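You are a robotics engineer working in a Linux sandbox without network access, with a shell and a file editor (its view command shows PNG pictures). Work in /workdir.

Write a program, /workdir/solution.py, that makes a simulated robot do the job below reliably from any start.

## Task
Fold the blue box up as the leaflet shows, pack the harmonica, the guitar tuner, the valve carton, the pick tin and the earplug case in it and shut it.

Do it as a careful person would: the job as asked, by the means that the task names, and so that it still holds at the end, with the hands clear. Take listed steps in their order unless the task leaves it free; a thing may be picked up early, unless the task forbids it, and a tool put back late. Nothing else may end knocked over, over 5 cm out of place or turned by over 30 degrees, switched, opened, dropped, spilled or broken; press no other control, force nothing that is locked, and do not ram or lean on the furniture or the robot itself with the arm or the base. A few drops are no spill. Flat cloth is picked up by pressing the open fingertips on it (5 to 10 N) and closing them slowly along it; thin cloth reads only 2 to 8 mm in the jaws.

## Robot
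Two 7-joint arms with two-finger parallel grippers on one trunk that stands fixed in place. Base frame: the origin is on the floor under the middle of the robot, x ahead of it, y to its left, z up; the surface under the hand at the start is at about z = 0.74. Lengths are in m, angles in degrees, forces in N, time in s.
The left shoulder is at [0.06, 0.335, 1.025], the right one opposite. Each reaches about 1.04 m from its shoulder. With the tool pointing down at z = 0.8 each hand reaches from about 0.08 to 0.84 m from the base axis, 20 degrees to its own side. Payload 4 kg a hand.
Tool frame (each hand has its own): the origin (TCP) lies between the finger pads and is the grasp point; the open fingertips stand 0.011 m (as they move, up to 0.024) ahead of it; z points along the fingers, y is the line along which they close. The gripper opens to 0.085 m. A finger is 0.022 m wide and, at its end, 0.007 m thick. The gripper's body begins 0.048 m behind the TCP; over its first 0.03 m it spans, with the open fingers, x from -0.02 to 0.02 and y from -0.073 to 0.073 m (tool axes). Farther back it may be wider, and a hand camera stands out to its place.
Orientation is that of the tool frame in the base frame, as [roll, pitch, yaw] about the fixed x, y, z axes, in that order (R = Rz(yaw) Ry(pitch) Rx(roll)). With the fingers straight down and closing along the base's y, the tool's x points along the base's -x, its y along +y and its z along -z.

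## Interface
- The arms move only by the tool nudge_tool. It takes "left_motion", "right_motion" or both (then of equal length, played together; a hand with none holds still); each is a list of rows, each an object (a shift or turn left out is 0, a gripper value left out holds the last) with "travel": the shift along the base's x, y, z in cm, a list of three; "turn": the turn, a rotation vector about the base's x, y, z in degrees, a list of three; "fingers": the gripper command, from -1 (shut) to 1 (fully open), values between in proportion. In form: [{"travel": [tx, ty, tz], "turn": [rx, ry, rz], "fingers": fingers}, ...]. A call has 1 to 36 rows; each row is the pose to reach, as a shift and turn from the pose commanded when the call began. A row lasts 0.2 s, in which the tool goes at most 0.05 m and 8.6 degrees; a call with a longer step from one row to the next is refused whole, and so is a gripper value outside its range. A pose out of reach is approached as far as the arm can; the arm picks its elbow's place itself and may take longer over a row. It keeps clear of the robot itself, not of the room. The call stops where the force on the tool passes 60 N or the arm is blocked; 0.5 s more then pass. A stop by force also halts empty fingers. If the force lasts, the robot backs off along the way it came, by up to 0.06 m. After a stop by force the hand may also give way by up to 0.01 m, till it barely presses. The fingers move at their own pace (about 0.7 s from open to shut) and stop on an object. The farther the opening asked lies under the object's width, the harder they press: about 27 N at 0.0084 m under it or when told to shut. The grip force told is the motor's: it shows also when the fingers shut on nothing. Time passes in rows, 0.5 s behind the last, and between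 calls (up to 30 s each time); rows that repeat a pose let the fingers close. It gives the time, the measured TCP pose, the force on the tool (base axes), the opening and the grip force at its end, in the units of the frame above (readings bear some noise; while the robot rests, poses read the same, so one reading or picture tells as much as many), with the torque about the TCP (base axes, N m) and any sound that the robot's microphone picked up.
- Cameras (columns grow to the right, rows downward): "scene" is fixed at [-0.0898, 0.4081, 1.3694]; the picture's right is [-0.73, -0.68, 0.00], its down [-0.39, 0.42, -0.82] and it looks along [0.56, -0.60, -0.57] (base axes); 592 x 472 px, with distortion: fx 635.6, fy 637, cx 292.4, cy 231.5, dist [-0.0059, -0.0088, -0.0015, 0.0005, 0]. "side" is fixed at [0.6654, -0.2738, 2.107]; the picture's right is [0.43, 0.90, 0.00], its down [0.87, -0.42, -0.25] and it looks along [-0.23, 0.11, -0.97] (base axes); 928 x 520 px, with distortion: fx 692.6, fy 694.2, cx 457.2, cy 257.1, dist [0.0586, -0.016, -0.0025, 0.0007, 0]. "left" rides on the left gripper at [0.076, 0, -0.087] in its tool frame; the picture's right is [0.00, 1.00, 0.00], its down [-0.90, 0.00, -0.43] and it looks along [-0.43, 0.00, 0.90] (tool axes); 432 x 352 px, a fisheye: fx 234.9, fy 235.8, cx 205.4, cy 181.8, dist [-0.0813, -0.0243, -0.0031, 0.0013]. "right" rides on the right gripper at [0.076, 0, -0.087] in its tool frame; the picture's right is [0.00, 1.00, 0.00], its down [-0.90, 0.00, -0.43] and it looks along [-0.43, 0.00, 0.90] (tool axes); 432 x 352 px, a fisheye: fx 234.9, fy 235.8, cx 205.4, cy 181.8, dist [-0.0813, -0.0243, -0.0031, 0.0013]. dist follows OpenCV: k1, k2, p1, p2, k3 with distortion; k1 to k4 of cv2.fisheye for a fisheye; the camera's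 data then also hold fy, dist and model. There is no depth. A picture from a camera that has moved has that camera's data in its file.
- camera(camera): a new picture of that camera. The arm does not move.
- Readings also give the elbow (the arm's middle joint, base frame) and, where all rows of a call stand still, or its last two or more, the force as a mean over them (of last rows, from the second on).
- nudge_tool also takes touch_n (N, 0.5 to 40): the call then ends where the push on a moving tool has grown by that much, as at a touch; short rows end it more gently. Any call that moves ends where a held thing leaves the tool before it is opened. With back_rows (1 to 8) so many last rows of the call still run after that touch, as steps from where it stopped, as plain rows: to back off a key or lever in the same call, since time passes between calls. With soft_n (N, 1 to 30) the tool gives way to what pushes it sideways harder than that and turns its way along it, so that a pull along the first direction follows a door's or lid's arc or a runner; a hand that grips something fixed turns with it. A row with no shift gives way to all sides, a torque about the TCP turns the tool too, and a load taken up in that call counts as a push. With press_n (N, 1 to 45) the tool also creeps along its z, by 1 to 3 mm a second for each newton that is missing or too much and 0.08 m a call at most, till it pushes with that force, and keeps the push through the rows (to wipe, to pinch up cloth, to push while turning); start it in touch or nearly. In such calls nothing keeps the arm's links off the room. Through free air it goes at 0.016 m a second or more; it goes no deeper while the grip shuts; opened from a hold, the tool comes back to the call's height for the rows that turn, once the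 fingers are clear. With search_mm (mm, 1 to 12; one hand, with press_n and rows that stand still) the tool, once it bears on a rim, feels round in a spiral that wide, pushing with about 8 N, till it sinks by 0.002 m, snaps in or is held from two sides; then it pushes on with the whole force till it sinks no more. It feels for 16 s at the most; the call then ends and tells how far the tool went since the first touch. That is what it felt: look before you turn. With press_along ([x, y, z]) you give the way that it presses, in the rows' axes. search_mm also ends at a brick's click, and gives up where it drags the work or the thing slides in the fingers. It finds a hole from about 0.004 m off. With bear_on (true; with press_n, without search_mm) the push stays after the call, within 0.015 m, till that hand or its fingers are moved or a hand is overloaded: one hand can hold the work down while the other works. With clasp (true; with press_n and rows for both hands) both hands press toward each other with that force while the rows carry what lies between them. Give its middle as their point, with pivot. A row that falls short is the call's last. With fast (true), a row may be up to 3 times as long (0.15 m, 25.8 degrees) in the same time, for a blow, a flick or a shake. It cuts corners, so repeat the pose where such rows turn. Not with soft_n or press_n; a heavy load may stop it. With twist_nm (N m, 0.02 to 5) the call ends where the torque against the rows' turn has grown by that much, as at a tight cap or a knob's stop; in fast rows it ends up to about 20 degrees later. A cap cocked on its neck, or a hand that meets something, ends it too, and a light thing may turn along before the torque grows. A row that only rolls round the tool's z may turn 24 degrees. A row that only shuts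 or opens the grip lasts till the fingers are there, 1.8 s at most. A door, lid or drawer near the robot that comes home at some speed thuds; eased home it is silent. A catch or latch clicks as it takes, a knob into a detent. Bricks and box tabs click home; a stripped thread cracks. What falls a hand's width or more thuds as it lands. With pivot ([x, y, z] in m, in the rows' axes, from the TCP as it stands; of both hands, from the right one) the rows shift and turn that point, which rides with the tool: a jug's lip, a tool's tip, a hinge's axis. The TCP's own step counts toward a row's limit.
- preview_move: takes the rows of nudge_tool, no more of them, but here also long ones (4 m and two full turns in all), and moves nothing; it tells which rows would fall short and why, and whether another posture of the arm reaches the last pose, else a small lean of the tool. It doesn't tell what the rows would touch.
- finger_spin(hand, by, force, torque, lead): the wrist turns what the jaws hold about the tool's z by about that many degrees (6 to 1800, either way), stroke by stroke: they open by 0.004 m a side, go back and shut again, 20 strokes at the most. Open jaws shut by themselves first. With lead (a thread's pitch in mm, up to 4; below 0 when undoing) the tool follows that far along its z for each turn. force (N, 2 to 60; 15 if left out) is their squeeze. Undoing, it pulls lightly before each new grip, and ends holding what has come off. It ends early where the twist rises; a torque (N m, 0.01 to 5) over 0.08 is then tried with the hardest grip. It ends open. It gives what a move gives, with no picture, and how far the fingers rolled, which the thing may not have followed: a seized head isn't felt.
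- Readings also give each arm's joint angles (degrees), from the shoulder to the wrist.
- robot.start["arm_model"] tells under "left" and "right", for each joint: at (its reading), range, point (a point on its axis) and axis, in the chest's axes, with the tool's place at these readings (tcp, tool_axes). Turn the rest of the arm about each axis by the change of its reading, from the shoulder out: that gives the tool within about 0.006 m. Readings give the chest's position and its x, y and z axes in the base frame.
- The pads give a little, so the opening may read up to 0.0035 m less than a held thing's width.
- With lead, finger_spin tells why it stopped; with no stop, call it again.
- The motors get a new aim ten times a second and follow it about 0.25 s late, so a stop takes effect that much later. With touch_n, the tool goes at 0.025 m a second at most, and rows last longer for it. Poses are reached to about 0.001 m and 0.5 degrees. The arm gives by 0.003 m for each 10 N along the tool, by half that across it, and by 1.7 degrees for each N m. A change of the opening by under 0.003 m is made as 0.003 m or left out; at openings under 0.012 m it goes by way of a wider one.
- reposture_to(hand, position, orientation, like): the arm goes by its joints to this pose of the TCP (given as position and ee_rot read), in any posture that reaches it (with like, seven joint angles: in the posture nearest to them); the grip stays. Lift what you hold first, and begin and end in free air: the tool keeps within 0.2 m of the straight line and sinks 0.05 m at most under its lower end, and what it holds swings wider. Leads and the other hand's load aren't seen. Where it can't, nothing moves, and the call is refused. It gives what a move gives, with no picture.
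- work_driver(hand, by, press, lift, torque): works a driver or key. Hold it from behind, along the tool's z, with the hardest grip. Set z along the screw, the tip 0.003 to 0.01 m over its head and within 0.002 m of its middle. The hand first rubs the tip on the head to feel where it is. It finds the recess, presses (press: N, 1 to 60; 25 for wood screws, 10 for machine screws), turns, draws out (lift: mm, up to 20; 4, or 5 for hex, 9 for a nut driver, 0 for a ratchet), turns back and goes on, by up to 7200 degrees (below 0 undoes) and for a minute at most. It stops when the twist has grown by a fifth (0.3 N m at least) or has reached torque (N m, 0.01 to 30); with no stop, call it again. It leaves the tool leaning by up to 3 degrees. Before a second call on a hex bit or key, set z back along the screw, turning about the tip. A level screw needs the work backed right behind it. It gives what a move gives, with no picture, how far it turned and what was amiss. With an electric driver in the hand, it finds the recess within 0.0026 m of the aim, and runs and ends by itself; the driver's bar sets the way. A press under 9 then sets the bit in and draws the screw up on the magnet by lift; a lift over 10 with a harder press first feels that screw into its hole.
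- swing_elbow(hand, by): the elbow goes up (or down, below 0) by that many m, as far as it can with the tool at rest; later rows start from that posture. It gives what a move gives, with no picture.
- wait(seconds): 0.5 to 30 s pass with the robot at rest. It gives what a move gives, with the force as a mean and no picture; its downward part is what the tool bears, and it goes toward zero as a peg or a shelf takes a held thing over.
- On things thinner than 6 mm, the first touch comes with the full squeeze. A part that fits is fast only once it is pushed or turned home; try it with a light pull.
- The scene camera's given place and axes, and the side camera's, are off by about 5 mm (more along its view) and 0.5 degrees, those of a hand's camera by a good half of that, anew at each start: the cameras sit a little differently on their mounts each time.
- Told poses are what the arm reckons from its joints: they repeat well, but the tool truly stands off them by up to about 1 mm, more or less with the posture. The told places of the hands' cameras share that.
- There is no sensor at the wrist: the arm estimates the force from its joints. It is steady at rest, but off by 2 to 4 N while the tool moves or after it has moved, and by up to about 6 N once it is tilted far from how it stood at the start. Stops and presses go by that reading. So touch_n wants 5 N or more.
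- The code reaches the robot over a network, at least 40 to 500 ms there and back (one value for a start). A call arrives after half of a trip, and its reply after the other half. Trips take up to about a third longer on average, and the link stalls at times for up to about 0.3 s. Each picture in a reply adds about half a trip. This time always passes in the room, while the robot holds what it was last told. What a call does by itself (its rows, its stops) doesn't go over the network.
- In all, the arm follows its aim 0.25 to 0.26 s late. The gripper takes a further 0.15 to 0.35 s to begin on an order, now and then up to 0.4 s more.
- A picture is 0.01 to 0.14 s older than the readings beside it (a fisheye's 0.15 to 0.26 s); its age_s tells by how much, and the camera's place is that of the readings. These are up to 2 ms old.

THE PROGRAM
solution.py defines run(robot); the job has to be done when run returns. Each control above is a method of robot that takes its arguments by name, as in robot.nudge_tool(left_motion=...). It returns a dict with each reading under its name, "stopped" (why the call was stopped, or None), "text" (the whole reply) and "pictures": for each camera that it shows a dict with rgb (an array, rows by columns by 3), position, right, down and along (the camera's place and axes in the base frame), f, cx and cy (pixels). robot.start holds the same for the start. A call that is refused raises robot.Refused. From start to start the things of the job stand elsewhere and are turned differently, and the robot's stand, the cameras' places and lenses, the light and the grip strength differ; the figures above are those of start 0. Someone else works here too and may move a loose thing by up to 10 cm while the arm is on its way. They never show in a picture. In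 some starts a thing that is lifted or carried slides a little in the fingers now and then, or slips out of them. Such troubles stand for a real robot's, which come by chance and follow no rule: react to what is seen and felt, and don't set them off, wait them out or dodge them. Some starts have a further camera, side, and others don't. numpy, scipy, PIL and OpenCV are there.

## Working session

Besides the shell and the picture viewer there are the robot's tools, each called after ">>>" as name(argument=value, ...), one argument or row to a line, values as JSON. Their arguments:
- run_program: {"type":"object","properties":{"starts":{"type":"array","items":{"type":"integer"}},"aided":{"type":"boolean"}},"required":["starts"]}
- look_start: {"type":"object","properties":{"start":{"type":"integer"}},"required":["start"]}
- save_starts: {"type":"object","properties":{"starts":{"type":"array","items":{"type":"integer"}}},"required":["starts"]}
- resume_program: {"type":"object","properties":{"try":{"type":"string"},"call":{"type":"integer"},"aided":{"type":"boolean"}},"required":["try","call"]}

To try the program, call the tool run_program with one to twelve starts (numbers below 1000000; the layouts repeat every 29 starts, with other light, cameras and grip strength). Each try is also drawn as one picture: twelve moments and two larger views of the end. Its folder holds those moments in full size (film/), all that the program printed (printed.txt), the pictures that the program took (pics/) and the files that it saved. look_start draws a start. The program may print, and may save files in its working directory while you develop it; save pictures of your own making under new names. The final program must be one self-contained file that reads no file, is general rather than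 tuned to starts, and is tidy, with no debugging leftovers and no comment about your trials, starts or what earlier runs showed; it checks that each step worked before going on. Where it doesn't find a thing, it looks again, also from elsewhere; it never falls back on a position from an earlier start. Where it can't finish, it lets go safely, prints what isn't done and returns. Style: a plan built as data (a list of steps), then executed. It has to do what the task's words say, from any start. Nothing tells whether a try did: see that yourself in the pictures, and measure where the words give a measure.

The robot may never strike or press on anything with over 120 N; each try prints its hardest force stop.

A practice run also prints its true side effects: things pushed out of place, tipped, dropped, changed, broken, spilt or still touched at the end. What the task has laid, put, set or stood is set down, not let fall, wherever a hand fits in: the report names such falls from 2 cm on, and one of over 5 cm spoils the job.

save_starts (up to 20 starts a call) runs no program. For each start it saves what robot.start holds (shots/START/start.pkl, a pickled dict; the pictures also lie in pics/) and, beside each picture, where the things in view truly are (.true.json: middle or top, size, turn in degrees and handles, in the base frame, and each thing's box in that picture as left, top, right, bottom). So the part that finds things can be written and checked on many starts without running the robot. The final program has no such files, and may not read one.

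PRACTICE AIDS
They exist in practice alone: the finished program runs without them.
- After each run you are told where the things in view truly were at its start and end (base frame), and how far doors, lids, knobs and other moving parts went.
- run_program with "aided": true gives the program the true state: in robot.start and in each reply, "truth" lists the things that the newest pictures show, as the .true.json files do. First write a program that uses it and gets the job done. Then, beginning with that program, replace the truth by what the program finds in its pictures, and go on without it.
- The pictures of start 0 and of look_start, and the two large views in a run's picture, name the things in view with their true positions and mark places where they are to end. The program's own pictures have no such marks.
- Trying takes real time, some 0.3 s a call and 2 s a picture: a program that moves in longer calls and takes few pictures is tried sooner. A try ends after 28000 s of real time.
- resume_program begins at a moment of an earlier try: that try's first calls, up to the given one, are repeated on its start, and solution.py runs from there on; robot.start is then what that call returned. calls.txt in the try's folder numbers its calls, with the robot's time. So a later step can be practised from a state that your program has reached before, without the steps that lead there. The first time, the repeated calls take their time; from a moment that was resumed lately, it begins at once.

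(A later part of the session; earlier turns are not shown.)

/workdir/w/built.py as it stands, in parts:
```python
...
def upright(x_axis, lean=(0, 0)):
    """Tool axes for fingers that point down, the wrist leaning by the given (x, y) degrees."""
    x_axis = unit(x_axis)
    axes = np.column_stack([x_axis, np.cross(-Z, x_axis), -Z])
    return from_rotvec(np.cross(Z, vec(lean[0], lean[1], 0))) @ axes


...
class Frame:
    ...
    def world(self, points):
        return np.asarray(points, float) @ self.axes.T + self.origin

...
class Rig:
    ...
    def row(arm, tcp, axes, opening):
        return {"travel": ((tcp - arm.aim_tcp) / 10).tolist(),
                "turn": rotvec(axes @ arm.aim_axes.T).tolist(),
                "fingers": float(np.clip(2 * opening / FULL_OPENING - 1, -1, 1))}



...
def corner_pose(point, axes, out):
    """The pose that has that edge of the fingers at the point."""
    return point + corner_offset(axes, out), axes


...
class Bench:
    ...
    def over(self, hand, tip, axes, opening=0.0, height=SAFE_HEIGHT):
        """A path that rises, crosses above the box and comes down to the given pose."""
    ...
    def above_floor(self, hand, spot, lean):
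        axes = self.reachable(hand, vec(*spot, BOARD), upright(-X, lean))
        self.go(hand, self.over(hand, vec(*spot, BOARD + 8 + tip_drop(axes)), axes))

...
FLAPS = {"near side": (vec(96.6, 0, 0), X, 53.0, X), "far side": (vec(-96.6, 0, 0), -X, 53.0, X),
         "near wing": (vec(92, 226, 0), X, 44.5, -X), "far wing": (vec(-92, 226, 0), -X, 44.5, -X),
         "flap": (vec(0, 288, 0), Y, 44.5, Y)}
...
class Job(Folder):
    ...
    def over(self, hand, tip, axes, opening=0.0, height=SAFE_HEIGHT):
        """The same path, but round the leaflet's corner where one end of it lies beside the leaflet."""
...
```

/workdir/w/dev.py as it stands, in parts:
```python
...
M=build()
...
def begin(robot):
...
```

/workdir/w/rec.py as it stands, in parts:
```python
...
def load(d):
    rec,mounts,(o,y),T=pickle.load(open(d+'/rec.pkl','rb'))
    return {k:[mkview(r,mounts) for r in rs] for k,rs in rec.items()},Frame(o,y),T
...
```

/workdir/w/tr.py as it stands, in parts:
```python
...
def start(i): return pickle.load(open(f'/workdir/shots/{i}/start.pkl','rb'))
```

```bash
cd /workdir/w && cat m2_vision.py m3_things.py
```

```text
# ---------------------------------------------------------------------------- the box as a model

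TABLE = 740.0
BOARD = 3.2


class Panel:
    """One panel of the blank. Its outline and crease are given as they lie in the flat blank."""

    def __init__(self, parent, hinge, out, corners):
        self.parent, self.hinge, self.out = parent, vec(*hinge, BOARD / 2), vec(*out, 0)
        self.corners = vec(*corners)
        ends = np.roll(self.corners, -1, axis=0)
        self.outline = np.vstack([np.linspace(a, b, int(np.linalg.norm(b - a) // 14) + 1, endpoint=False)
                                  for a, b in zip(self.corners, ends)])

    def on_crease(self, points):
        return np.abs((points - self.hinge[:2]) @ self.out[:2]) < (0.01 if self.parent else 0)

    def holds(self, points):
        """Which of the flat points lie within the outline, which is convex."""
        sides = np.roll(self.corners, -1, axis=0) - self.corners
        offsets = points[:, None] - self.corners
        turns = sides[:, 0] * offsets[..., 1] - sides[:, 1] * offsets[..., 0]
        return (turns > 0).all(axis=1) | (turns < 0).all(axis=1)


def mirrored(half):
    return list(half) + [(-x, y) for x, y in half[::-1]]


def blank_panels():
    panels = {
        "floor": Panel(None, (0, 0), (0, 0), mirrored([(96.6, -81.6), (96.6, 81.6)])),
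        "front wall": Panel("floor", (0, -81.6), (0, -1), mirrored([(98.2, -81.6), (98.2, -134.6)])),
        "wall top": Panel("front wall", (0, -134.6), (0, -1), mirrored([(93, -134.6), (93, -141.4)])),
        "inner wall": Panel("wall top", (0, -141.4), (0, -1), mirrored([(92.5, -141.4), (90, -192.8)])),
        "back wall": Panel("floor", (0, 81.6), (0, 1), mirrored([(96, 81.6), (96, 134.8)])),
        "lid": Panel("back wall", (0, 134.8), (0, 1), mirrored([(92, 134.8), (92, 288)])),
        "flap": Panel("lid", (0, 288), (0, 1), mirrored([(87, 288), (75, 332.5)]))}
    for name, sx in (("near", 1), ("far", -1)):
        def at(*corners):
            return [(sx * x, y) for x, y in corners]
        side = name + " side"
        panels[side] = Panel("floor", (sx * 96.6, 0), (sx, 0), at((96.6, -78.2), (149.6, -78.2), (149.6, 78.2), (96.6, 78.2)))
        for end, sy in (("front", -1), ("back", 1)):
            ear = [(x, sy * y) for x, y in ((99.8, 78.2), (148, 78.2), (148, 119), (138.5, 137), (99.8, 137))]
            panels[f"{name} {end} ear"] = Panel(side, (0, sy * 78.2), (0, sy), at(*ear))
        panels[name + " wing"] = Panel("lid", (sx * 92, 0), (sx, 0), at(
            (92, 141), (101, 145), (113, 155), (125, 170), (137, 190), (137, 263), (92, 279)))
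    return panels


PANELS = blank_panels()
SLOTS = vec(*[[(sx * x, y, BOARD) for x, y in ((35, -77), (71.5, -77), (71.5, -72.4), (35, -72.4))] for sx in (1, -1)])


def cut_edges(name):
    """Which stretches of a panel's outline are cut, and show brown, and not creased."""
    starts = PANELS[name].outline
    ends = np.roll(starts, -1, axis=0)
    creases = [panel for other, panel in PANELS.items() if name in (other, panel.parent)]
    return ~np.any([panel.on_crease(starts) & panel.on_crease(ends) for panel in creases], axis=0)


CUT = {name: cut_edges(name) for name in PANELS}


def place_panels(frame, angles):
    """Each panel's rotation and shift from the flat blank into the base frame."""
    places = {}
    for name, panel in PANELS.items():
        axes, shift = places.get(panel.parent, (frame.axes, frame.origin))
        if angles.get(name):
            fold = turn(np.cross(panel.out, Z), angles[name])
            axes, shift = axes @ fold, shift + axes @ (panel.hinge - fold @ panel.hinge)
        places[name] = axes, shift
    return places


# ---------------------------------------------------------------------------- seeing

MOUNT_DOUBT = vec(3, 3, 3, 0.3, 0.3, 0.3, 0.5)
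WOOD_HUE = (0.16, -0.36)  # log(red / green) and log(blue / green) of the table top, without a colour cast


def ramp(values, zero, one):
    return np.clip((values - zero) / (one - zero), 0, 1).astype(np.float32)


class View:
    """A hand camera's picture.

    The mount holds what the camera's told place is off by (shift, turn), and how far blur moves edges.
    It and the table's hue are shared by all pictures of one camera.
    The blockers are balls (x, y, z, radius) that cover the robot's own arms.
    """

    def __init__(self, picture, mount, wood_hue, blockers):
        self.rgb = np.asarray(picture["rgb"], np.float32)
        self.lens = {key: picture[key] for key in ("f", "fy", "cx", "cy", "dist")}
        self.told = vec(*picture["position"]) * 1000, np.column_stack([picture[k] for k in ("right", "down", "along")])
        self.mount, self.wood_hue = mount, wood_hue
        reds, blues = self.rgb[..., 0], self.rgb[..., 2]
        self.blue = np.clip(((blues - reds) / (blues + reds + 12) - 0.03) / 0.36 + 0.5, 0, 1)
        self.clear = self.unblocked(blockers)
        self.logs = np.log(self.rgb + 8)

    def hue(self):
        """How much redder and how much bluer each pixel is than the table."""
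        return [np.float32(self.logs[..., k] - self.logs[..., 1] - wood) for k, wood in zip((0, 2), self.wood_hue)]

    def near_hue(self, redness, blueness, spread):
        hue = self.hue()
        return ramp(np.hypot(hue[0] - redness, hue[1] - blueness), 1.3 * spread, 0.7 * spread)

    def wood(self):
        return self.near_hue(0, 0, 0.15) * ramp(self.rgb[..., 0], 85, 115)

    def ground(self):
        """Where the picture shows table or card, in shade and glare too."""
        reds = self.rgb[..., 0]
        return np.max([self.near_hue(0, 0, 0.17) * ramp(reds, 25, 45), ramp(reds, 215, 240), self.blue], axis=0)

    def glare(self):
        white = cv2.morphologyEx(np.float32(self.rgb.min(axis=2) > 210), cv2.MORPH_OPEN, np.ones((7, 7)))
        return cv2.dilate(white, np.ones((9, 9)))

    def place(self):
        position, axes = self.told
        return position + axes @ self.mount[:3], axes @ from_rotvec(self.mount[3:6])

    def spread(self, angle):
        return angle * np.polyval(list(self.lens["dist"])[::-1] + [1.0], angle ** 2)

    def project(self, points):
        position, axes = self.place()
        local = (points - position) @ axes
        off = np.maximum(np.hypot(local[..., 0], local[..., 1]), 1e-9)
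        scale = self.spread(np.minimum(np.arctan2(off, local[..., 2]), 1.3)) / off
        lens = self.lens
        return local[..., :2] * scale[..., None] * (lens["f"], lens["fy"]) + (lens["cx"], lens["cy"])

    def unblocked(self, blockers):
        lens, (position, axes) = self.lens, self.place()
        rows, columns = np.indices(self.blue.shape)
        flat = np.dstack([(columns - lens["cx"]) / lens["f"], (rows - lens["cy"]) / lens["fy"]])
        off = np.maximum(np.linalg.norm(flat, axis=2), 1e-9)
        angle = np.interp(off, self.spread(np.linspace(0, 1.3, 99)), np.linspace(0, 1.3, 99))
        rays = np.dstack([flat * (np.sin(angle) / off)[..., None], np.cos(angle)]) @ axes.T
        clear = (angle < 1.08) & (rows > 1) & (columns > 1) & (rows < rows.max() - 1) & (columns < columns.max() - 1)
        for ball in blockers:
            toward_ball = ball[:3] - position
            clear &= rays @ toward_ball < np.sqrt(max(toward_ball @ toward_ball - ball[3] ** 2, 1.0))
        return clear

    def without(self, balls):
        """The same picture, with what lies in these balls out of sight."""
        view = copy.copy(self)
        view.clear = self.clear & self.unblocked(balls)
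        return view

    def sample(self, image, points):
        """The image's values at points of the room, and whether each point is in sight."""
        pixels = self.project(points).astype(np.float32)
        return (cv2.remap(image, pixels, None, cv2.INTER_LINEAR),
                cv2.remap(self.clear.astype(np.uint8), pixels, None, cv2.INTER_NEAREST) > 0)

    def rims(self, frame, angles):
        """The stretches of each panel's cut edges that this camera sees."""
        eye, places, seen = self.place()[0], place_panels(frame, angles), {}
        for name, (axes, shift) in places.items():
            starts = PANELS[name].outline
            ends = np.roll(starts, -1, axis=0)
            middles, outward = (starts + ends) / 2, (ends - starts) @ [[0, -1], [1, 0]]
            outward *= np.sign(np.sum(outward * (middles - starts.mean(axis=0)), axis=1))[:, None]
            facing = np.sum(outward * (((eye - shift) @ axes)[:2] - middles), axis=1) > 0
            rolled_in = name.endswith("front ear") and angles.get("wall top", 0) > 60
            index = np.flatnonzero(CUT[name] & facing & (not rolled_in))
            points = np.column_stack([middles[index], np.full(len(index), BOARD / 2)]) @ axes.T + shift
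            for other, (other_axes, other_shift) in places.items():
                if other != name and len(index):
                    near, far = (eye - other_shift) @ other_axes, (points - other_shift) @ other_axes
                    face = BOARD if near[2] > BOARD / 2 else 0.0
                    with np.errstate(all="ignore"):
                        part = (face - near[2]) / (far[:, 2] - near[2])
                        hidden = (part > 0) & (part < 1) & PANELS[other].holds((near + part[:, None] * (far - near))[:, :2])
                    index, points = index[~hidden], points[~hidden]
            seen[name] = index
        return seen

    def drawn(self, frame, angles, rims=None, fine=3):
        """How blue each pixel would be if the box stood so."""
        rims = self.rims(frame, angles) if rims is None else rims
        canvas, eye, brown = np.zeros(np.multiply(self.blue.shape, fine), np.uint8), self.place()[0], []

        def pixels(points):
            return np.rint(((self.project(points) + 0.5) * fine - 0.5) * 16).astype(np.int32)
        for name, (axes, shift) in place_panels(frame, angles).items():
            flat = PANELS[name].outline @ axes[:, :2].T + shift
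            faces = pixels(np.stack([flat, flat + axes[:, 2] * BOARD]))
            ends = np.roll(faces, -1, axis=1)
            edges = np.stack([faces[0], ends[0], ends[1], faces[1]], axis=1)
            for polygon in [faces[int((eye - shift) @ axes[:, 2] > BOARD / 2)], *edges[~CUT[name]]]:
                cv2.fillPoly(canvas, [polygon], 255, shift=4)
            brown += list(edges[rims[name]])
        if angles.get("front wall", 0) < 20:
            brown += list(pixels(frame.world(SLOTS)))
        for polygon in brown:
            cv2.fillPoly(canvas, [polygon], 0, shift=4)
        share = cv2.resize(canvas, self.blue.shape[::-1], interpolation=cv2.INTER_AREA).astype(np.float32) / 255
        share = cv2.GaussianBlur(share, (0, 0), 0.9)
        return share / (share + np.float32(np.exp(self.mount[6])) * (1 - share))

    def misfit(self, frame, angles):
        return float(np.sum(np.square(self.drawn(frame, angles) - self.blue)[self.clear]))

    def outline_error(self, frame, angles):
        """The share of the pixels along the drawn outline that have the wrong colour."""
        drawn = self.drawn(frame, angles)
        band = self.clear & (cv2.morphologyEx(np.uint8(drawn > 0.5), cv2.MORPH_GRADIENT, np.ones((9, 9))) > 0)
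        return float(np.abs(drawn - self.blue)[band].mean()) if band.sum() > 500 else 1.0


FINE = (4, 2, 1, 0.5, 0.5)  # blurs in pixels, for one round of a fit each
COARSE = (16, 12, 12, 8, 8, *FINE)


def fit_box(views, frame, angles, free=(), mounts=(), blurs=FINE):
    """Adjusts the box's place, the free creases' angles and the given mounts until drawing and pictures agree."""
    angles = dict(angles)
    steps = np.concatenate([vec(0.6, 0.6, 0.25), np.full(len(free), 1.0)] + [MOUNT_DOUBT / 3] * len(mounts))
    doubts = np.concatenate([vec(50, 50, 20), np.full(len(free), 5.0)] + [MOUNT_DOUBT] * len(mounts))
    values = np.concatenate([vec(*frame.origin[:2], frame.yaw), [angles.get(name, 0.0) for name in free], *mounts])
    expected = np.where(np.arange(len(values)) < 3 + len(free), values, 0.0)

    def adopt(values):
        angles.update(zip(free, values[3:].tolist()))
        for k, mount in enumerate(mounts):
            mount[:] = values[3 + len(free) + 7 * k:][:7]
        return Frame((values[0], values[1], TABLE), values[2])

    for blur in blurs:
        normal, pull = np.diag(doubts ** -2), (expected - values) / doubts ** 2
        for view in views:
            rims = view.rims(adopt(values), angles)
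            mask = view.clear.astype(np.float32)

            def gap(values):
                return cv2.GaussianBlur((view.drawn(adopt(values), angles, rims) - view.blue) * mask, (0, 0), blur)
            middle = gap(values)
            weight = (mask * 0.05 / (1 + np.square(middle / 0.3)) ** 2).ravel()
            slopes = np.zeros((len(values), middle.size), np.float32)
            for k, step in enumerate(np.diag(steps)):
                if k < 3 + len(free) or mounts[(k - 3 - len(free)) // 7] is view.mount:
                    slopes[k] = (gap(values + step) - gap(values - step)).ravel() / (2 * steps[k])
            normal += (slopes * weight) @ slopes.T
            pull -= slopes @ (weight * middle.ravel())
        values = values + np.linalg.solve(normal, pull)
    return adopt(values), angles


def scan_creases(views, frame, guesses, names):
    """The angles that suit the pictures best, found by swinging the named creases from each first guess.

    The first two creases are also swung together.
    """
    def misfit(angles):
        return sum(view.misfit(frame, angles) for view in views)
    if len(names) > 1:
        pairs = [{**guesses[-1], names[0]: a, names[1]: b} for a in range(0, 97, 12) for b in range(0, 97, 12)]
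        guesses = guesses + [min(pairs, key=misfit)]
    results = []
    for angles in guesses:
        for name in names[::-1]:
            angles = min([angles] + [{**angles, name: float(angle)} for angle in range(0, 121, 8)], key=misfit)
        results.append(angles)
    return min(results, key=misfit)


CELL = 4.0
GRID = np.dstack(np.meshgrid(np.arange(40, 1000, CELL), np.arange(-800, 600, CELL), [TABLE], indexing="ij"))


def seen_from_above(views, images):
    """The mean of the views' images for each cell of the grid, and 0 where none sees it."""
    samples = [view.sample(image, GRID) for view, image in zip(views, images)]
    return np.float32(sum(value * seen for value, seen in samples) / np.maximum(sum(seen for _, seen in samples), 1))


def best_cover(image, polygons, yaws):
    """The frame in which the polygons best cover what is positive on the grid, with a negative margin around them.

    The side from a polygon's last corner to its first has no margin.
    """
    best, reach = (-np.inf, None), 95
    for yaw in yaws:
        shape = np.zeros((2 * reach + 1, 2 * reach + 1), np.float32)
        corners = [np.rint((polygon @ turn(Z, yaw)[1::-1, :2].T) / CELL + reach).astype(np.int32) for polygon in polygons]
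        cv2.polylines(shape, corners, False, -1.0, 13)
        for polygon in corners:
            cv2.fillPoly(shape, [polygon], 1.0)
        scores = cv2.filter2D(image, -1, shape, borderType=cv2.BORDER_CONSTANT)
        cell = np.unravel_index(np.argmax(scores), scores.shape)
        if scores[cell] > best[0]:
            best = scores[cell], Frame(GRID[cell], yaw)
    return best[1]


def search_box(views, angles, yaws):
    """The box's rough place: where its outline from above best covers what is blue on the table."""
    polygons = [(PANELS[name].corners @ axes[:, :2].T + shift)[:, :2]
                for name, (axes, shift) in place_panels(Frame((0, 0, 0), 0), angles).items()]
    return best_cover(seen_from_above(views, [2 * view.blue - 1 for view in views]), polygons, yaws)


def near_blank(frame, cells):
    """The cells of the grid that lie on the flat blank or within so many cells of it."""
    flat = frame.local(GRID).reshape(-1, 3)[:, :2]
    blank = np.any([panel.holds(flat) for panel in PANELS.values()], axis=0).reshape(GRID.shape[:2])
    return cv2.dilate(np.uint8(blank), np.ones((2 * cells + 1, 2 * cells + 1))) > 0


def wood_hue(views, frame):
    """The table's hue around the blank, in one camera's pictures."""
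    ring = near_blank(frame, 7) & ~near_blank(frame, 3)
    logs = np.vstack([value[ring & seen] for value, seen in (view.sample(view.logs, GRID) for view in views)])
    return np.median(logs[:, ::2] - logs[:, 1:2], axis=0)


def map_table(views, frame):
    """For each cell of the grid, how far it is from being bare table (0 to 1). The flat blank counts as bare."""
    bare = (seen_from_above(views, [view.wood() for view in views]) > 0.4) | near_blank(frame, 3)
    return cv2.GaussianBlur(cv2.morphologyEx(np.float32(~bare), cv2.MORPH_OPEN, np.ones((5, 5))), (0, 0), 1.0)


LEAFLET = vec(193, 210, 265)  # its depth, half its width and its height
LEAFLET_LEAN = 27.0


def find_leaflet(obstacles):
    """The frame at the middle of the leaflet's foot, with x pointing behind it."""
    foot = vec((40, 1), (0, 1), (0, -1), (40, -1)) * (1, LEAFLET[1])
    return best_cover(obstacles - 0.5, [foot], range(-36, 37, 2))


def leaflet_gap(leaflet, points):
    """How far the points lie from the leaflet, which leans back on its stand."""
    x, y, z = leaflet.local(points).T
    outside = (np.maximum(z * sin(LEAFLET_LEAN) - x * cos(LEAFLET_LEAN), x - LEAFLET[0]), abs(y) - LEAFLET[1], z - LEAFLET[2])
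    return np.linalg.norm(np.maximum(outside, 0), axis=0)


def table_end(obstacles, frame):
    """The y at which the bare table ends on the robot's right, where the wall stands."""
    row, column = np.rint((frame.world(Y * 200) - GRID[0, 0])[:2] / CELL).astype(int)
    covered = obstacles[row - 25:row + 26, :column].mean(axis=0) > 0.6
    return GRID[0, np.flatnonzero(covered).max(initial=0), 1]


def best_place(obstacles, zones, strain, present):
    """The place for the box that best keeps its zones (x0, x1, y0, y1, weight) on bare table and the strain low.

    The present place is kept if it is nearly as good.
    """
    spots = [np.dstack(np.meshgrid(np.arange(x0, x1 + 1, 6), np.arange(y0, y1 + 1, 6), [0])).reshape(-1, 3)
             for x0, x1, y0, y1, _ in zones]
    points, weights = np.vstack(spots), np.repeat([zone[4] for zone in zones], list(map(len, spots)))

    def cost(frame):
        cells = np.rint((frame.world(points) - GRID[0, 0])[:, :2] / CELL).astype(int)
        rows, columns = np.clip(cells, 0, np.subtract(obstacles.shape, 1)).T
        return obstacles[rows, columns] @ weights + strain(frame)
    best = min((Frame((x, y, TABLE), yaw) for x in range(320, 620, 15) for y in range(-360, 0, 15)
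                for yaw in range(168, 205, 6)), key=cost)
    best = min((best.moved((x, y), yaw) for x in range(-12, 13, 4) for y in range(-12, 13, 4) for yaw in (-3, 0, 3)), key=cost)
    return present if cost(present) < cost(best) + 0.8 else best


# ---------------------------------------------------------------------------- the things to pack

def grey(view):
    return view.near_hue(-0.12, 0.23, 0.15)


def red(view):
    redness, blueness = view.hue()
    return ramp(redness, 0.05, 0.3) * ramp(blueness, -0.15, 0.0)


def green(view):
    redness, blueness = view.hue()
    return ramp(redness, -0.2, -0.35) * ramp(blueness, 0.25, 0.12)


def yellow(view):
    redness, blueness = view.hue()
    return ramp(blueness, -0.1, -0.35) * ramp(abs(redness), 0.3, 0.2)


class Thing:
    """The size is given along the tool's x, between the jaws and upward. From close by it scores `sure` at least."""

    def __init__(self, size, colour, sure):
        self.size, self.colour, self.sure = vec(*size), colour, sure


THINGS = {"guitar tuner": Thing((70, 36, 17), grey, 0.5),
          "valve carton": Thing((70, 25, 25), yellow, 0.27),
          "pick tin": Thing((41, 59, 18), red, 0.4),
          "earplug case": Thing((34, 48, 19), green, 0.4),
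          "harmonica": Thing((97, 27, 19), grey, 0.35)}


def match_block(view, colour, size, around, reach, turns, cell):
    """The best place, near a frame and level with it, for the top of a block of that colour. Returns (score, frame).

    A place scores by the colour of the top, by all four edges being sharp and by bare table or card around it.
    What is out of sight or lost in glare gets the benefit of the doubt.
    """
    half, doubt = int((reach + max(size) / 2 + 12) / cell), 0.3
    steps = np.arange(-half, half + 1) * cell
    plane = np.dstack(np.meshgrid(steps, steps, [0.0]))
    top, seen = view.sample(np.dstack([view.logs, colour(view)]), around.world(plane))
    foot = view.sample(view.logs, around.world(plane - Z * size[2]))[0]
    ground, glare = (view.sample(image, around.world(plane))[0] for image in (view.ground(), view.glare() * doubt))
    layers = (top * np.float32((1, 1, 1, 0.6)), foot, np.maximum(top[..., 3], glare), ground, glare,
              cv2.erode(np.float32(seen), np.ones((3, 3))))
    within = np.hypot(plane[..., 0], plane[..., 1]) <= reach
    best = (0.0, around)

    def total(image, window, shift):
        summed = cv2.boxFilter(image, -1, tuple(int(side / cell) | 1 for side in window), normalize=False)
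        return cv2.warpAffine(summed, np.column_stack([np.eye(2), -shift[:2] / cell]), seen.shape)

    def mean(image, sight, window, shift):
        count = total(sight, window, shift)
        unseen = np.maximum(0.6 * np.prod(np.maximum(window, cell) / cell) - count, 1e-3)
        return np.maximum(total(image * sight, window, shift) + doubt * unseen, 0) / (count + unseen)

    def edges(image):
        slopes = [np.linalg.norm(cv2.Sobel(image, -1, *order, scale=1 / (8 * cell)), axis=2) for order in ((1, 0), (0, 1))]
        return [ramp(across - along, 0.02, 0.25 / cell) for across, along in (slopes, slopes[::-1])]

    for angle in turns:
        frame, spin = around.moved((0, 0), angle), cv2.getRotationMatrix2D((half, half), float(angle), 1.0)
        top, foot, tint, ground, glare, sight = (cv2.warpAffine(layer, spin, seen.shape) for layer in layers)
        eye = frame.local(view.place()[0])
        score, margin = np.sqrt(mean(tint, sight, size[:2], np.zeros(2))), 0.0
        for axis, upper, lower in zip((X, Y), edges(top), edges(foot)):
            span = (size * (1 - axis))[:2]
            for out in (axis, -axis):
                edge = np.max([upper, lower * ((eye - plane) @ out > 0), glare], axis=0)
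                score *= mean(edge, sight, 0.8 * span, out * size / 2) ** 0.5
                margin += mean(ground, sight, span + 8 * axis[:2], out * (size / 2 + 8)) / 4
        score *= np.sqrt(margin) * within
        cell_index = np.unravel_index(np.argmax(score), score.shape)
        if score[cell_index] > best[0]:
            best = float(score[cell_index]), frame.moved(plane[cell_index])
    return best


def find_thing(view, thing, around, reach):
    """Where the thing's top is, within reach of a point at that height. Returns (score, frame); 1 is sure."""
    score, rough = match_block(view, thing.colour, thing.size, Frame(around, 0), reach, range(0, 180, 6), 2.0)
    return score / thing.sure, match_block(view, thing.colour, thing.size, rough, 5, np.arange(-6, 6.1, 1.0), 0.7)[1]
```

```bash
cd /workdir/w && cat dev.py full.py hooks.py stub.py; ls ../runs | tail -50; ls ../runs/063_start55; cat ../runs/063_start55/calls.txt | sed -n 30,42p | cut -c1-400
```

```text
"""development harness: builds the program from its parts, logs, saves and restores state"""
import pickle, os, sys, time, types, glob, numpy as np
np.set_printoptions(precision=1,suppress=True,linewidth=200)
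def build():
    src=''.join(open(f).read() for f in sorted(glob.glob('/workdir/w/m[0-9]_*.py')))
    m=types.ModuleType('M'); sys.modules['M']=m; exec(compile(src,'/workdir/w/built.py','exec'),m.__dict__)
    open('/workdir/w/built.py','w').write(src); return m
M=build()
def key(o): return '/workdir/w/states/%.1f_%s.pkl'%(o['t'],'_'.join('%.1f'%x for x in o['left_joint angles'][:3]+o['right_joint angles'][:3]))
def nearest(o):
    v=lambda f:np.array([float(x) for x in os.path.basename(f)[:-4].split('_')])
    want=v(key(o)); fs=glob.glob('/workdir/w/states/*.pkl'); d=[np.abs((v(f)-want)*[.1,1,1,1,1,1,1]).sum() for f in fs]
    if min(d)>1.0: print('STATE MISMATCH',min(d))
    return fs[int(np.argmin(d))]
class Spy:
    def __init__(s,robot):
        s.r=robot; s.start=robot.start; s.Refused=robot.Refused; s.n=0; s.T={}; s.fresh=set(); s.job=None; s.last=robot.start; s.log=[]; s.verbose=True; s.skip=(); s.note(robot.start); s.t0=time.time()
    def note(s,o):
        t=o.get('truth')
        if t is None: return
        s.fresh=set()
        for x in t: s.T[x['name']]=x; s.fresh.add(x['name'])
    def ang(s,skip=()):
        return ' '.join(f"{''.join(w[0] for w in n[9:].split()) if len(n[9:].split())>1 else n[9:]}={t['now']:.0f}" for n,t in sorted(s.T.items()) if n.startswith('blue box') and 'now' in t and n in s.fresh and abs(t['now'])>0.6 and not any(k in n for k in s.skip))
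    def __getattr__(s,name):
        def f(**kw):
            o=getattr(s.r,name)(**kw); s.n+=1; s.note(o); j=s.job
            if 'left_position' in o: s.last=o
            if name!='camera' and 'left_position' in o and j is not None and j.box is not None:
                hs=[h for h in M.HANDS if h+'_motion' in kw]
                txt=''
                for h in hs:
                    a=j.arms[h]; a.read(o)
                    txt+=f" {h[0].upper()}{j.tip(h)} F{np.round(j.force(h)).astype(int)}"+(f" w{a.opening:.1f}" if a.opening>0.5 else '')
                b=s.T.get('blue box')
                if b and 'blue box' in s.fresh: txt+=f" box{j.box.local(np.array(b['centre'])*1000)[:2]}{M.wrap(b['yaw']-j.box.yaw):.0f}"+(f"/tilt{b['tilt']}" if b['tilt'] else '')
                if name=='swing_elbow': txt+=' SWING'
                if (name=='swing_elbow' or 'right' in hs) and o['right_elbow'][1]*1000<j.rig.wall+110: txt+=f" ROOM{o['right_elbow'][1]*1000-j.rig.wall:.0f}"
                extra=[l[:110] for l in o['text'].split('\n') if l and not l.startswith(('stops so far','hardest press','t:','left_','right_','chest','left joints','right joints'))]
                if s.verbose or extra: print(f"{s.n}",txt,s.ang(),*extra,flush=True)
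                s.log.append((name,kw,{k:v for k,v in o.items() if k not in('pictures','text')},{h:(j.arms[h].aim_tcp,j.arms[h].aim_axes) for h in M.HANDS}))
            return o
        return f
    def true_frame(s):
        b=s.T['blue box']; c=np.array(b['centre'])*1000; yaw=b['yaw']
        A=[];B=[]
        for n,p in (('back wall',(0,81.6)),('front wall',(0,-81.6)),('left side',(-96.6,0)),('right side',(96.6,0))):
            if 'blue box '+n in s.fresh: A.append(p); B.append(np.array(s.T['blue box '+n]['pivot'][:2])*1000)
        if len(A)>=3:
            A=np.array(A+[(0,0)]);B=np.array(B+[c[:2]]);a=A-A.mean(0);b=B-B.mean(0)
            y=np.degrees(np.arctan2((a[:,0]*b[:,1]-a[:,1]*b[:,0]).sum(),(a*b).sum())); yaw=np.clip(M.wrap(y-yaw),-.5,.5)+yaw
            c[:2]=B.mean(0)-M.turn(M.Z,yaw)[:2,:2]@A.mean(0)
        return M.Frame([c[0],c[1],740.],yaw)
    def mark(s,label):
        j=s.job; j.rig.robot=None
        pickle.dump((j,s.n,label),open(key(s.last),'wb')); j.rig.robot=s
        print(f"== {label}: call {s.n} t={s.last['t']:.0f} wall={time.time()-s.t0:.0f}",s.ang(),flush=True)
        pickle.dump(s.log,open('log.pkl','wb'))
def begin(robot):
    s=Spy(robot)
    if robot.start['t']>0:
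        j,s.n,label=pickle.load(open(nearest(robot.start),'rb')); j.rig.robot=s; print('resumed after',label)
        st=pickle.load(open('/workdir/shots/1/start.pkl','rb'))
        for h,a in j.arms.items():
            if not hasattr(a,'model'): a.model=st['arm_model'][h]
    else:
        j=M.Job(s); label=None
    s.job=j
    return s,j,label
"""runs the plan with logging against the truth; resumable after any step"""
import sys,os,builtins,traceback; sys.path.insert(0,'/workdir/w')
from dev import *
import dev
SHORT={'near side':'ns','far side':'fs','near back ear':'nbe','far back ear':'fbe','near front ear':'nfe','far front ear':'ffe','front wall':'fw','wall top':'wt','inner wall':'iw','near wing':'nw','far wing':'fwg','flap':'flap','back wall':'bw','lid':'lid'}
def tname(n):
    n=n.replace('near','right').replace('far','left').replace('wing','lid wing')
    return 'blue box '+{'flap':'tuck flap'}.get(n,n)
def run(robot,stop=None,hook=None):
    out=open('log.txt','w'); real=builtins.print
    def log(*a,**k): k.pop('flush',0); real(*a,file=out,flush=True,**k)
    dev.print=log; M.print=log
    s,j,label=begin(robot); s.verbose=True; s.skip=()
    first=0 if label is None else label+1
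    inspect=M.Job.inspect
    def logged(self,*a):
        try: inspect(self,*a)
        finally:
            txt=''
            if 'blue box' in s.T:
                t=s.true_frame(); e=t.local(self.box.origin); txt=f"err({e[0]:.1f},{e[1]:.1f},{M.wrap(self.box.yaw-t.yaw):.1f})"
            def tr(n):
                c=[v for k,v in s.T.items() if k==tname(n) or n=='flap' and 'flap' in k]
                return f"/{c[0]['now']:.0f}" if c else ''
            l=s.T.get('box leaflet')
            if l and self.leaflet:
                l0=s.__dict__.setdefault('l0',l); d=np.linalg.norm(np.subtract(l['centre'],l0['centre']))*1000
                if d>2.5: txt+=f' LEAFLET{d:.0f}'
            log(f"## box({self.box.origin[0]:.0f},{self.box.origin[1]:.0f},{self.box.yaw%360:.0f}) {txt} out",*[f"{v.outline_error(self.box,self.angles):.2f}" for v in self.views],*[f"{SHORT[n]}{a:.0f}{tr(n)}" for n,a in self.angles.items()])
    M.Job.inspect=logged
    view=M.Rig.view
    def seen(self,hand):
        v=view(self,hand); a=self.arms[hand]
        if hand=='left' and 15<a.opening<70:
            for n in M.THINGS:
                t=s.T.get(n)
                if t and n in s.fresh:
                    d=(np.array(t['centre'])*1000-a.tip)@a.axes
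                    if np.linalg.norm(d)<60: log('## held',n,d,'tilt',t['tilt'],'w%.1f'%a.opening)
        return v
    M.Rig.view=seen
    sight=M.Job.sight
    def sighted(self,view,thing,around,reach):
        sc,f=sight(self,view,thing,around,reach); n=[k for k in M.THINGS if M.THINGS[k].colour is thing.colour and sorted(M.THINGS[k].size)==sorted(thing.size)]
        t=s.T.get(n[0]) if n else None
        (reach!=100) and log(f'## see{reach} {sc:.2f}',f.local(np.array(t['centre'])*1000)[:2].round().astype(int) if t else f.origin)
        return sc,f
    M.Job.sight=sighted
    if not isinstance(j.packed,dict): j.packed={n:M.vec(*j.box.world(M.vec(*M.PLACES[n][0],20)),25) for n in list(M.PLACES)[:first-22]}
    if not hasattr(j.rig,'wall'):
        j.rig.wall=M.table_end(j.obstacles,j.box)
        for a in j.arms.values(): a.chest=M.vec(0,0,1.0247)
    inside=M.Job.find_inside
    def found(self,thing):
        f=inside(self,thing); n=[k for k in M.THINGS if M.THINGS[k] is thing][0]; t=s.T.get(n)
        if f: log('## in',n[:3],self.box.local(f.origin).round().astype(int),'true',self.box.local(np.array(t['centre'])*1000).round().astype(int) if t else '')
        return f
    M.Job.find_inside=found
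    if hook: hook(s,j,log)
    try:
        for k,step in list(enumerate(M.PLAN))[first:]:
            log(f"-- {k} {step.what}")
            act=step.action
            def action(job,*a,act=act):
                try: act(job,*a)
                except M.Failed as e: log('!! Failed:',e); raise
            step.action=action
            f=not M.carry_out(j,step)
            v,j.views=j.views,[]; s.mark(k); j.views=v
            if f: real('NOT DONE',k,step.what,f); return
            if stop is not None and k>=stop: break
        real('done t=%.0f wall=%.0f'%(s.last['t'],time.time()-s.t0))
    except Exception as e:
        log(traceback.format_exc()); real('EXC',k,step.what,repr(e)[:200])
import pickle,numpy as np
from dev import M
def upgrade(run):
    def hook(s,j,log):
        if not hasattr(j.rig,'wood_hues'):
            woods,F,ob=pickle.load(open('/workdir/w/surveys.pkl','rb'))[run]
            j.rig.wood_hues,j.leaflet,j.obstacles=woods,F,ob
        for a in j.arms.values(): a.other_upper_arm=a.shoulder*(1,-1,1)+M.X*70
        j.handled=set(j.packed); j.inspect({}, {})
    return hook
def drops(points,first=None):
    """lets the thing go once, at the given box point, on its first carry"""
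    def hook(s,j,log):
        if first: first(s,j,log)
        carry=M.Job.carry; pack=M.Job.pack; todo=dict(points); now=[None]
        for st in M.PLAN:
            if st.packs:
                def act(job,name):
                    now[0]=name
                    try: pack(job,name)
                    finally: pass
                st.action=act
        def dropping(self,grip,axes):
            p=todo.pop(now[0],None)
            if p is None: return carry(self,grip,axes)
            carry(self,M.vec(p[0],p[1],0),M.turn(M.Z,p[2])@axes)
            self.go(M.LEFT,[(None,None,self.arms[M.LEFT].opening+10)]*4); log('!! dropped at',p)
            raise M.Failed('dropped on purpose')
        M.Job.carry=dropping
        lies=M.Job.is_packed
        def logged(self,name):
            r=lies(self,name); t=s.T[name]; log('## lies',r,'yaw',round(M.wrap(t['yaw']-self.box.yaw)),'tilt',t['tilt']); return r
        M.Job.is_packed=logged
    return hook
import sys; sys.path.insert(0,'/workdir/w')
import full
def run(robot): full.run(robot)
047_start45
048_start1
048_start14
048_start45
049_start1
050_start1
050_start45
050_start53
051_start1
052_start1
053_start1
054_start1
055_start1
056_start10
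056_start14
056_start20
056_start23
056_start24
056_start26
056_start27
056_start6
057_start6
058_start101
058_start113
058_start87
058_start89
058_start90
058_start91
058_start92
058_start94
058_start95
058_start96
058_start98
058_start99
059_start96
060_start96
061_start96
062_start91
063_start30
063_start42
063_start44
063_start46
063_start50
063_start51
063_start54
063_start55
063_start57
063_start74
063_start76
063_start77
calls.txt
film
film.png
log.pkl
log.txt
pics
printed.txt
solution.py
30 60.4 s camera
31 65.6 s nudge_tool
32 67.8 s nudge_tool
33 68.9 s wait
34 69.0 s camera
35 70.1 s wait
36 70.1 s camera
37 72.7 s nudge_tool
38 78.4 s nudge_tool
39 84.5 s nudge_tool
40 86.6 s nudge_tool
41 87.7 s wait
42 87.7 s camera
```

```bash
cd /workdir/w && cat > t30.py <<'E'
import pickle,sys,numpy as np
from scipy.spatial.transform import Rotation as R
np.set_printoptions(precision=0,suppress=True,linewidth=200)
def seg(p,a,b):
    d=b-a;t=np.clip((p-a)@d/(d@d),0,1);return np.linalg.norm(p-a-t*d)
for run in sys.argv[1:]:
    L=pickle.load(open(f'/workdir/runs/{run}/log.pkl','rb'))
    print(run)
    for i,(name,kw,o,aims) in enumerate(L[:70]):
        if 'left_motion' not in kw: continue
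        ax=R.from_euler('xyz',o['left_ee_rot'],degrees=True).as_matrix(); tcp=np.array(o['left_position'])*1000
        w=tcp-ax[:,2]*309; sh=np.array([60,-335,1025.]); el=np.array(o['right_elbow'])*1000
        d=min(seg(tcp-ax[:,2]*z,sh,el) for z in range(100,310,10))
        if d<230: print(i,'t',o['t'],'tcp',tcp,'wrist',w,'lean',np.degrees(np.arccos(-ax[2,2])).round(),'Rel',el,'d %.0f'%d,'J',np.array(o['left_joint angles']))
E
python t30.py 063_start55 058_start113 056_start26 056_start14 | cut -c1-200; grep -n "meet the other" ../runs/*/log.txt | cut -c1-200 | tail -30; cat ../runs/063_start55/printed.txt | head
```

```text
063_start55
26 t 78.4 tcp [ 216. -317.  872.] wrist [ 183. -180. 1148.] lean 27.0 Rel [ 302. -524. 1309.] d 162 J [ 52.  50. -45.  86.  59.  39.  48.]
32 t 97.2 tcp [ 214. -316.  874.] wrist [ 184. -179. 1149.] lean 27.0 Rel [ 302. -527. 1308.] d 162 J [ 51.  50. -46.  86.  59.  39.  48.]
38 t 115.9 tcp [ 216. -316.  873.] wrist [ 182. -180. 1148.] lean 27.0 Rel [ 302. -525. 1309.] d 161 J [ 52.  50. -46.  86.  60.  39.  47.]
44 t 135.0 tcp [ 215. -316.  873.] wrist [ 182. -180. 1149.] lean 27.0 Rel [ 302. -525. 1308.] d 161 J [ 51.  50. -47.  86.  61.  40.  48.]
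058_start113
26 t 89.3 tcp [ 212. -316.  770.] wrist [ 175. -142. 1022.] lean 35.0 Rel [ 302. -521. 1311.] d 204 J [ 85.  51.  14.  99.  64. -11.  24.]
28 t 92.0 tcp [ 212. -316.  766.] wrist [ 175. -142. 1018.] lean 35.0 Rel [ 304. -531. 1303.] d 206 J [ 86.  52.  15.  99.  63. -12.  25.]
29 t 95.1 tcp [ 220. -315.  762.] wrist [ 192. -137. 1013.] lean 36.0 Rel [ 304. -531. 1302.] d 220 J [ 83.  52.  15.  99.  64. -15.  26.]
30 t 96.9 tcp [ 231. -312.  791.] wrist [ 201. -137. 1044.] lean 35.0 Rel [ 304. -531. 1302.] d 216 J [76. 48.  4. 98. 82. -7. 13.]
31 t 98.0 tcp [ 213. -314.  791.] wrist [ 176. -141. 1044.] lean 35.0 Rel [ 304. -531. 1302.] d 198 J [81. 48.  8. 99. 75. -6. 16.]
32 t 99.2 tcp [ 213. -316.  766.] wrist [ 175. -144. 1019.] lean 35.0 Rel [ 304. -531. 1302.] d 205 J [ 86.  52.  16.  99.  66. -12.  21.]
33 t 101.9 tcp [ 223. -314.  762.] wrist [ 189. -138. 1013.] lean 36.0 Rel [ 304. -531. 1302.] d 219 J [ 86.  52.  18.  99.  65. -15.  23.]
34 t 104.8 tcp [ 246. -310.  798.] wrist [ 211. -138. 1051.] lean 35.0 Rel [ 304. -531. 1302.] d 222 J [78. 48.  9. 98. 91. -9.  3.]
37 t 134.6 tcp [ 252. -310.  825.] wrist [ 214. -137. 1079.] lean 35.0 Rel [ 304. -531. 1302.] d 218 J [ 82.  45.  16.  97. 103. -14. -11.]
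056_start26
26 t 82.4 tcp [ 217. -326.  875.] wrist [ 207. -327. 1184.] lean 2.0 Rel [ 305. -521. 1309.] d 96 J [ 66.  65. -44.  39.  41.  86.  77.]
32 t 102.0 tcp [ 217. -327.  875.] wrist [ 207. -327. 1184.] lean 2.0 Rel [ 304. -522. 1309.] d 97 J [ 66.  65. -45.  39.  42.  86.  76.]
38 t 121.5 tcp [ 216. -326.  876.] wrist [ 208. -326. 1185.] lean 1.0 Rel [ 305. -521. 1309.] d 97 J [ 65.  65. -46.  39.  42.  86.  76.]
056_start14
36 t 105.7 tcp [ 250. -264.  882.] wrist [ 246. -255. 1191.] lean 2.0 Rel [ 364. -337. 1316.] d 83 J [ 55.  56. -43.  60.  36.  74.  46.]
42 t 125.7 tcp [ 252. -262.  883.] wrist [ 245. -255. 1192.] lean 2.0 Rel [ 362. -336. 1317.] d 82 J [ 55.  56. -43.  60.  37.  75.  46.]
48 t 146.1 tcp [ 251. -262.  882.] wrist [ 244. -254. 1190.] lean 2.0 Rel [ 363. -335. 1317.] d 82 J [ 55.  56. -43.  60.  37.  74.  46.]
../runs/056_start14/log.txt:41:48  L[155.1 -18.  117.6] F[-1 -4  0] box[1.  0.5]-0  left hand out of reach, approached as far as the arm can: row 24 (row 24: the arm would meet the other arm; sh
../runs/056_start14/log.txt:50:56  L[153.1 -19.1 118.9] F[ 1 -3 -1] box[0.8 0.6]-0  left hand out of reach, approached as far as the arm can: row 24 (row 24: the arm would meet the other arm; sh
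../runs/056_start14/log.txt:59:64  L[153.3 -18.8 117.4] F[-2 -1  0] box[0.7 0.6]-0  left hand out of reach, approached as far as the arm can: row 24 (row 24: the arm would meet the other arm; sh
../runs/056_start26/log.txt:31:38  L[165.5  -2.8 110.9] F[-1  0  0] box[0.8 1.6]-0  left hand out of reach, approached as far as the arm can: row 25 (row 25: the arm would meet the other arm; sh
../runs/056_start26/log.txt:40:46  L[165.5  -2.5 111.1] F[-1  0  0] box[0.6 1.5]-0  left hand out of reach, approached as far as the arm can: row 25 (row 25: the arm would meet the other arm; sh
../runs/056_start26/log.txt:49:54  L[166.   -2.8 111.6] F[ 0 -1  0] box[0.4 1.6]0  left hand out of reach, approached as far as the arm can: row 25 (row 25: the arm would meet the other arm; sh
../runs/058_start95/log.txt:368:355  R[ -0.1 107.7 220. ] F[ 1 -2 -7] w3.2 box[-0.2  0.2]1 bw=75 fw=90 iw=87 lbe=89 lfe=90 ls=90 lf=43 rbe=89 wt=92 right hand out of reach, approached as far as the ar
../runs/063_start55/log.txt:31:38  L[165.3  -2.6 110.7] F[ 1 -1  0] box[0.8 0.3]0  left hand out of reach, approached as far as the arm can: row 25 (row 25: the arm would meet the other arm; sh
../runs/063_start55/log.txt:40:46  L[166.3  -4.  112.1] F[ 0 -2 -1] box[0.6 0.2]0  left hand out of reach, approached as far as the arm can: row 25 (row 25: the arm would meet the other arm; sh
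../runs/063_start55/log.txt:49:54  L[164.7  -2.9 111.5] F[1 0 0] box[0.6 0.3]0  left hand out of reach, approached as far as the arm can: row 25 (row 25: the arm would meet the other arm; sh
../runs/063_start55/log.txt:58:62  L[165.2  -3.2 111.8] F[ 1 -1  1] box[0.7 0.2]0  left hand out of reach, approached as far as the arm can: row 25 (row 25: the arm would meet the other arm; sh
NOT DONE 1 fold up the near side True
```

View /workdir/runs/063_start55/film.png

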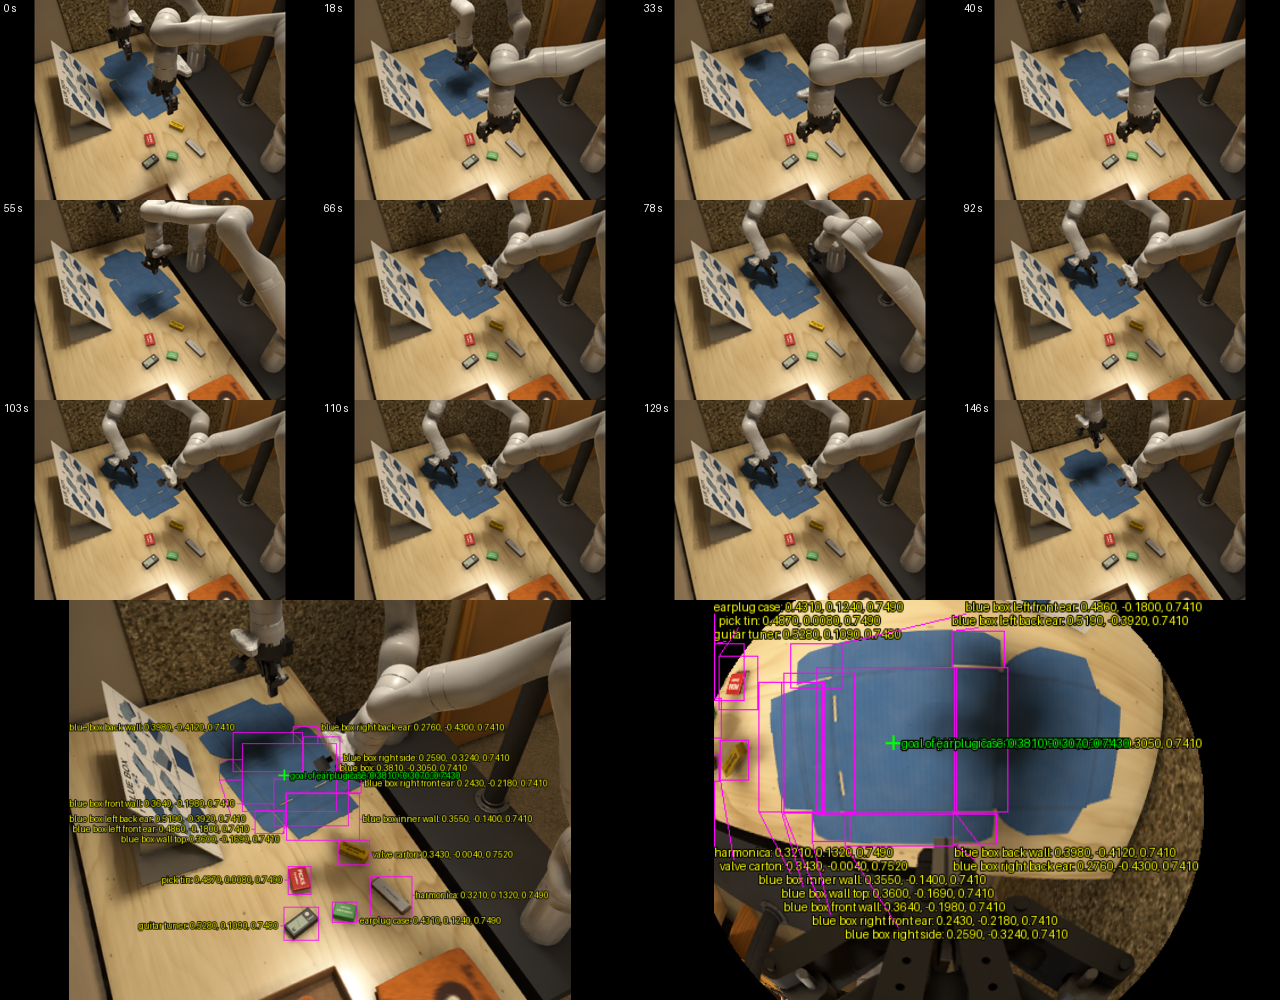

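```bash
cd /workdir/w && grep -n "^== 0" ../runs/063_start55/log.txt; cat > probe1.py <<'E'
import sys; sys.path.insert(0,'/workdir/w')
from dev import *
def run(robot):
    s,j,label=begin(robot); s.verbose=False
    hinge,out,length,heading=M.FLAPS['near side']
    j.above_floor('right',*M.NEAR_HOLD)
    print(robot.start['arm_model']['right']['point'])
    print('R',j.arms['right'].elbow,j.arms['right'].joints,'L',j.arms['left'].joints,j.arms['left'].elbow)
    first=True
    for head,hn in ((M.X,'+X'),(-M.X,'-X')):
      for lx in (2,-8):
        for lean in (0,10,20,27,32,38):
            axes=M.upright(head,(lx,-lean))
            tip,axes=M.corner_pose(hinge+out*(length+22)+M.Z*2,axes,out)
            path=j.over('left',tip,axes)
            w=[(j.box.world(p[0]),None if len(p)<2 else j.box.axes@p[1],0.0) for p in path]
            a=j.arms['left']; keep=a.within_reach; a.within_reach=lambda t,ax,*k,**kw:ax
            rows=j.rig.rows('left',w,45.0); del a.within_reach
            o=robot.preview_move(left_motion=[j.rig.row(a,*r) for r in rows][:36])
            print(hn,lx,lean,len(rows),o['text'][:330].replace('\n',' | '))
E
cat > ../solution.py <<'E'
import sys; sys.path.insert(0,'/workdir/w')
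from probe1 import run
E
```

```text
28:== 0: call 36 t=70 wall=77 
```

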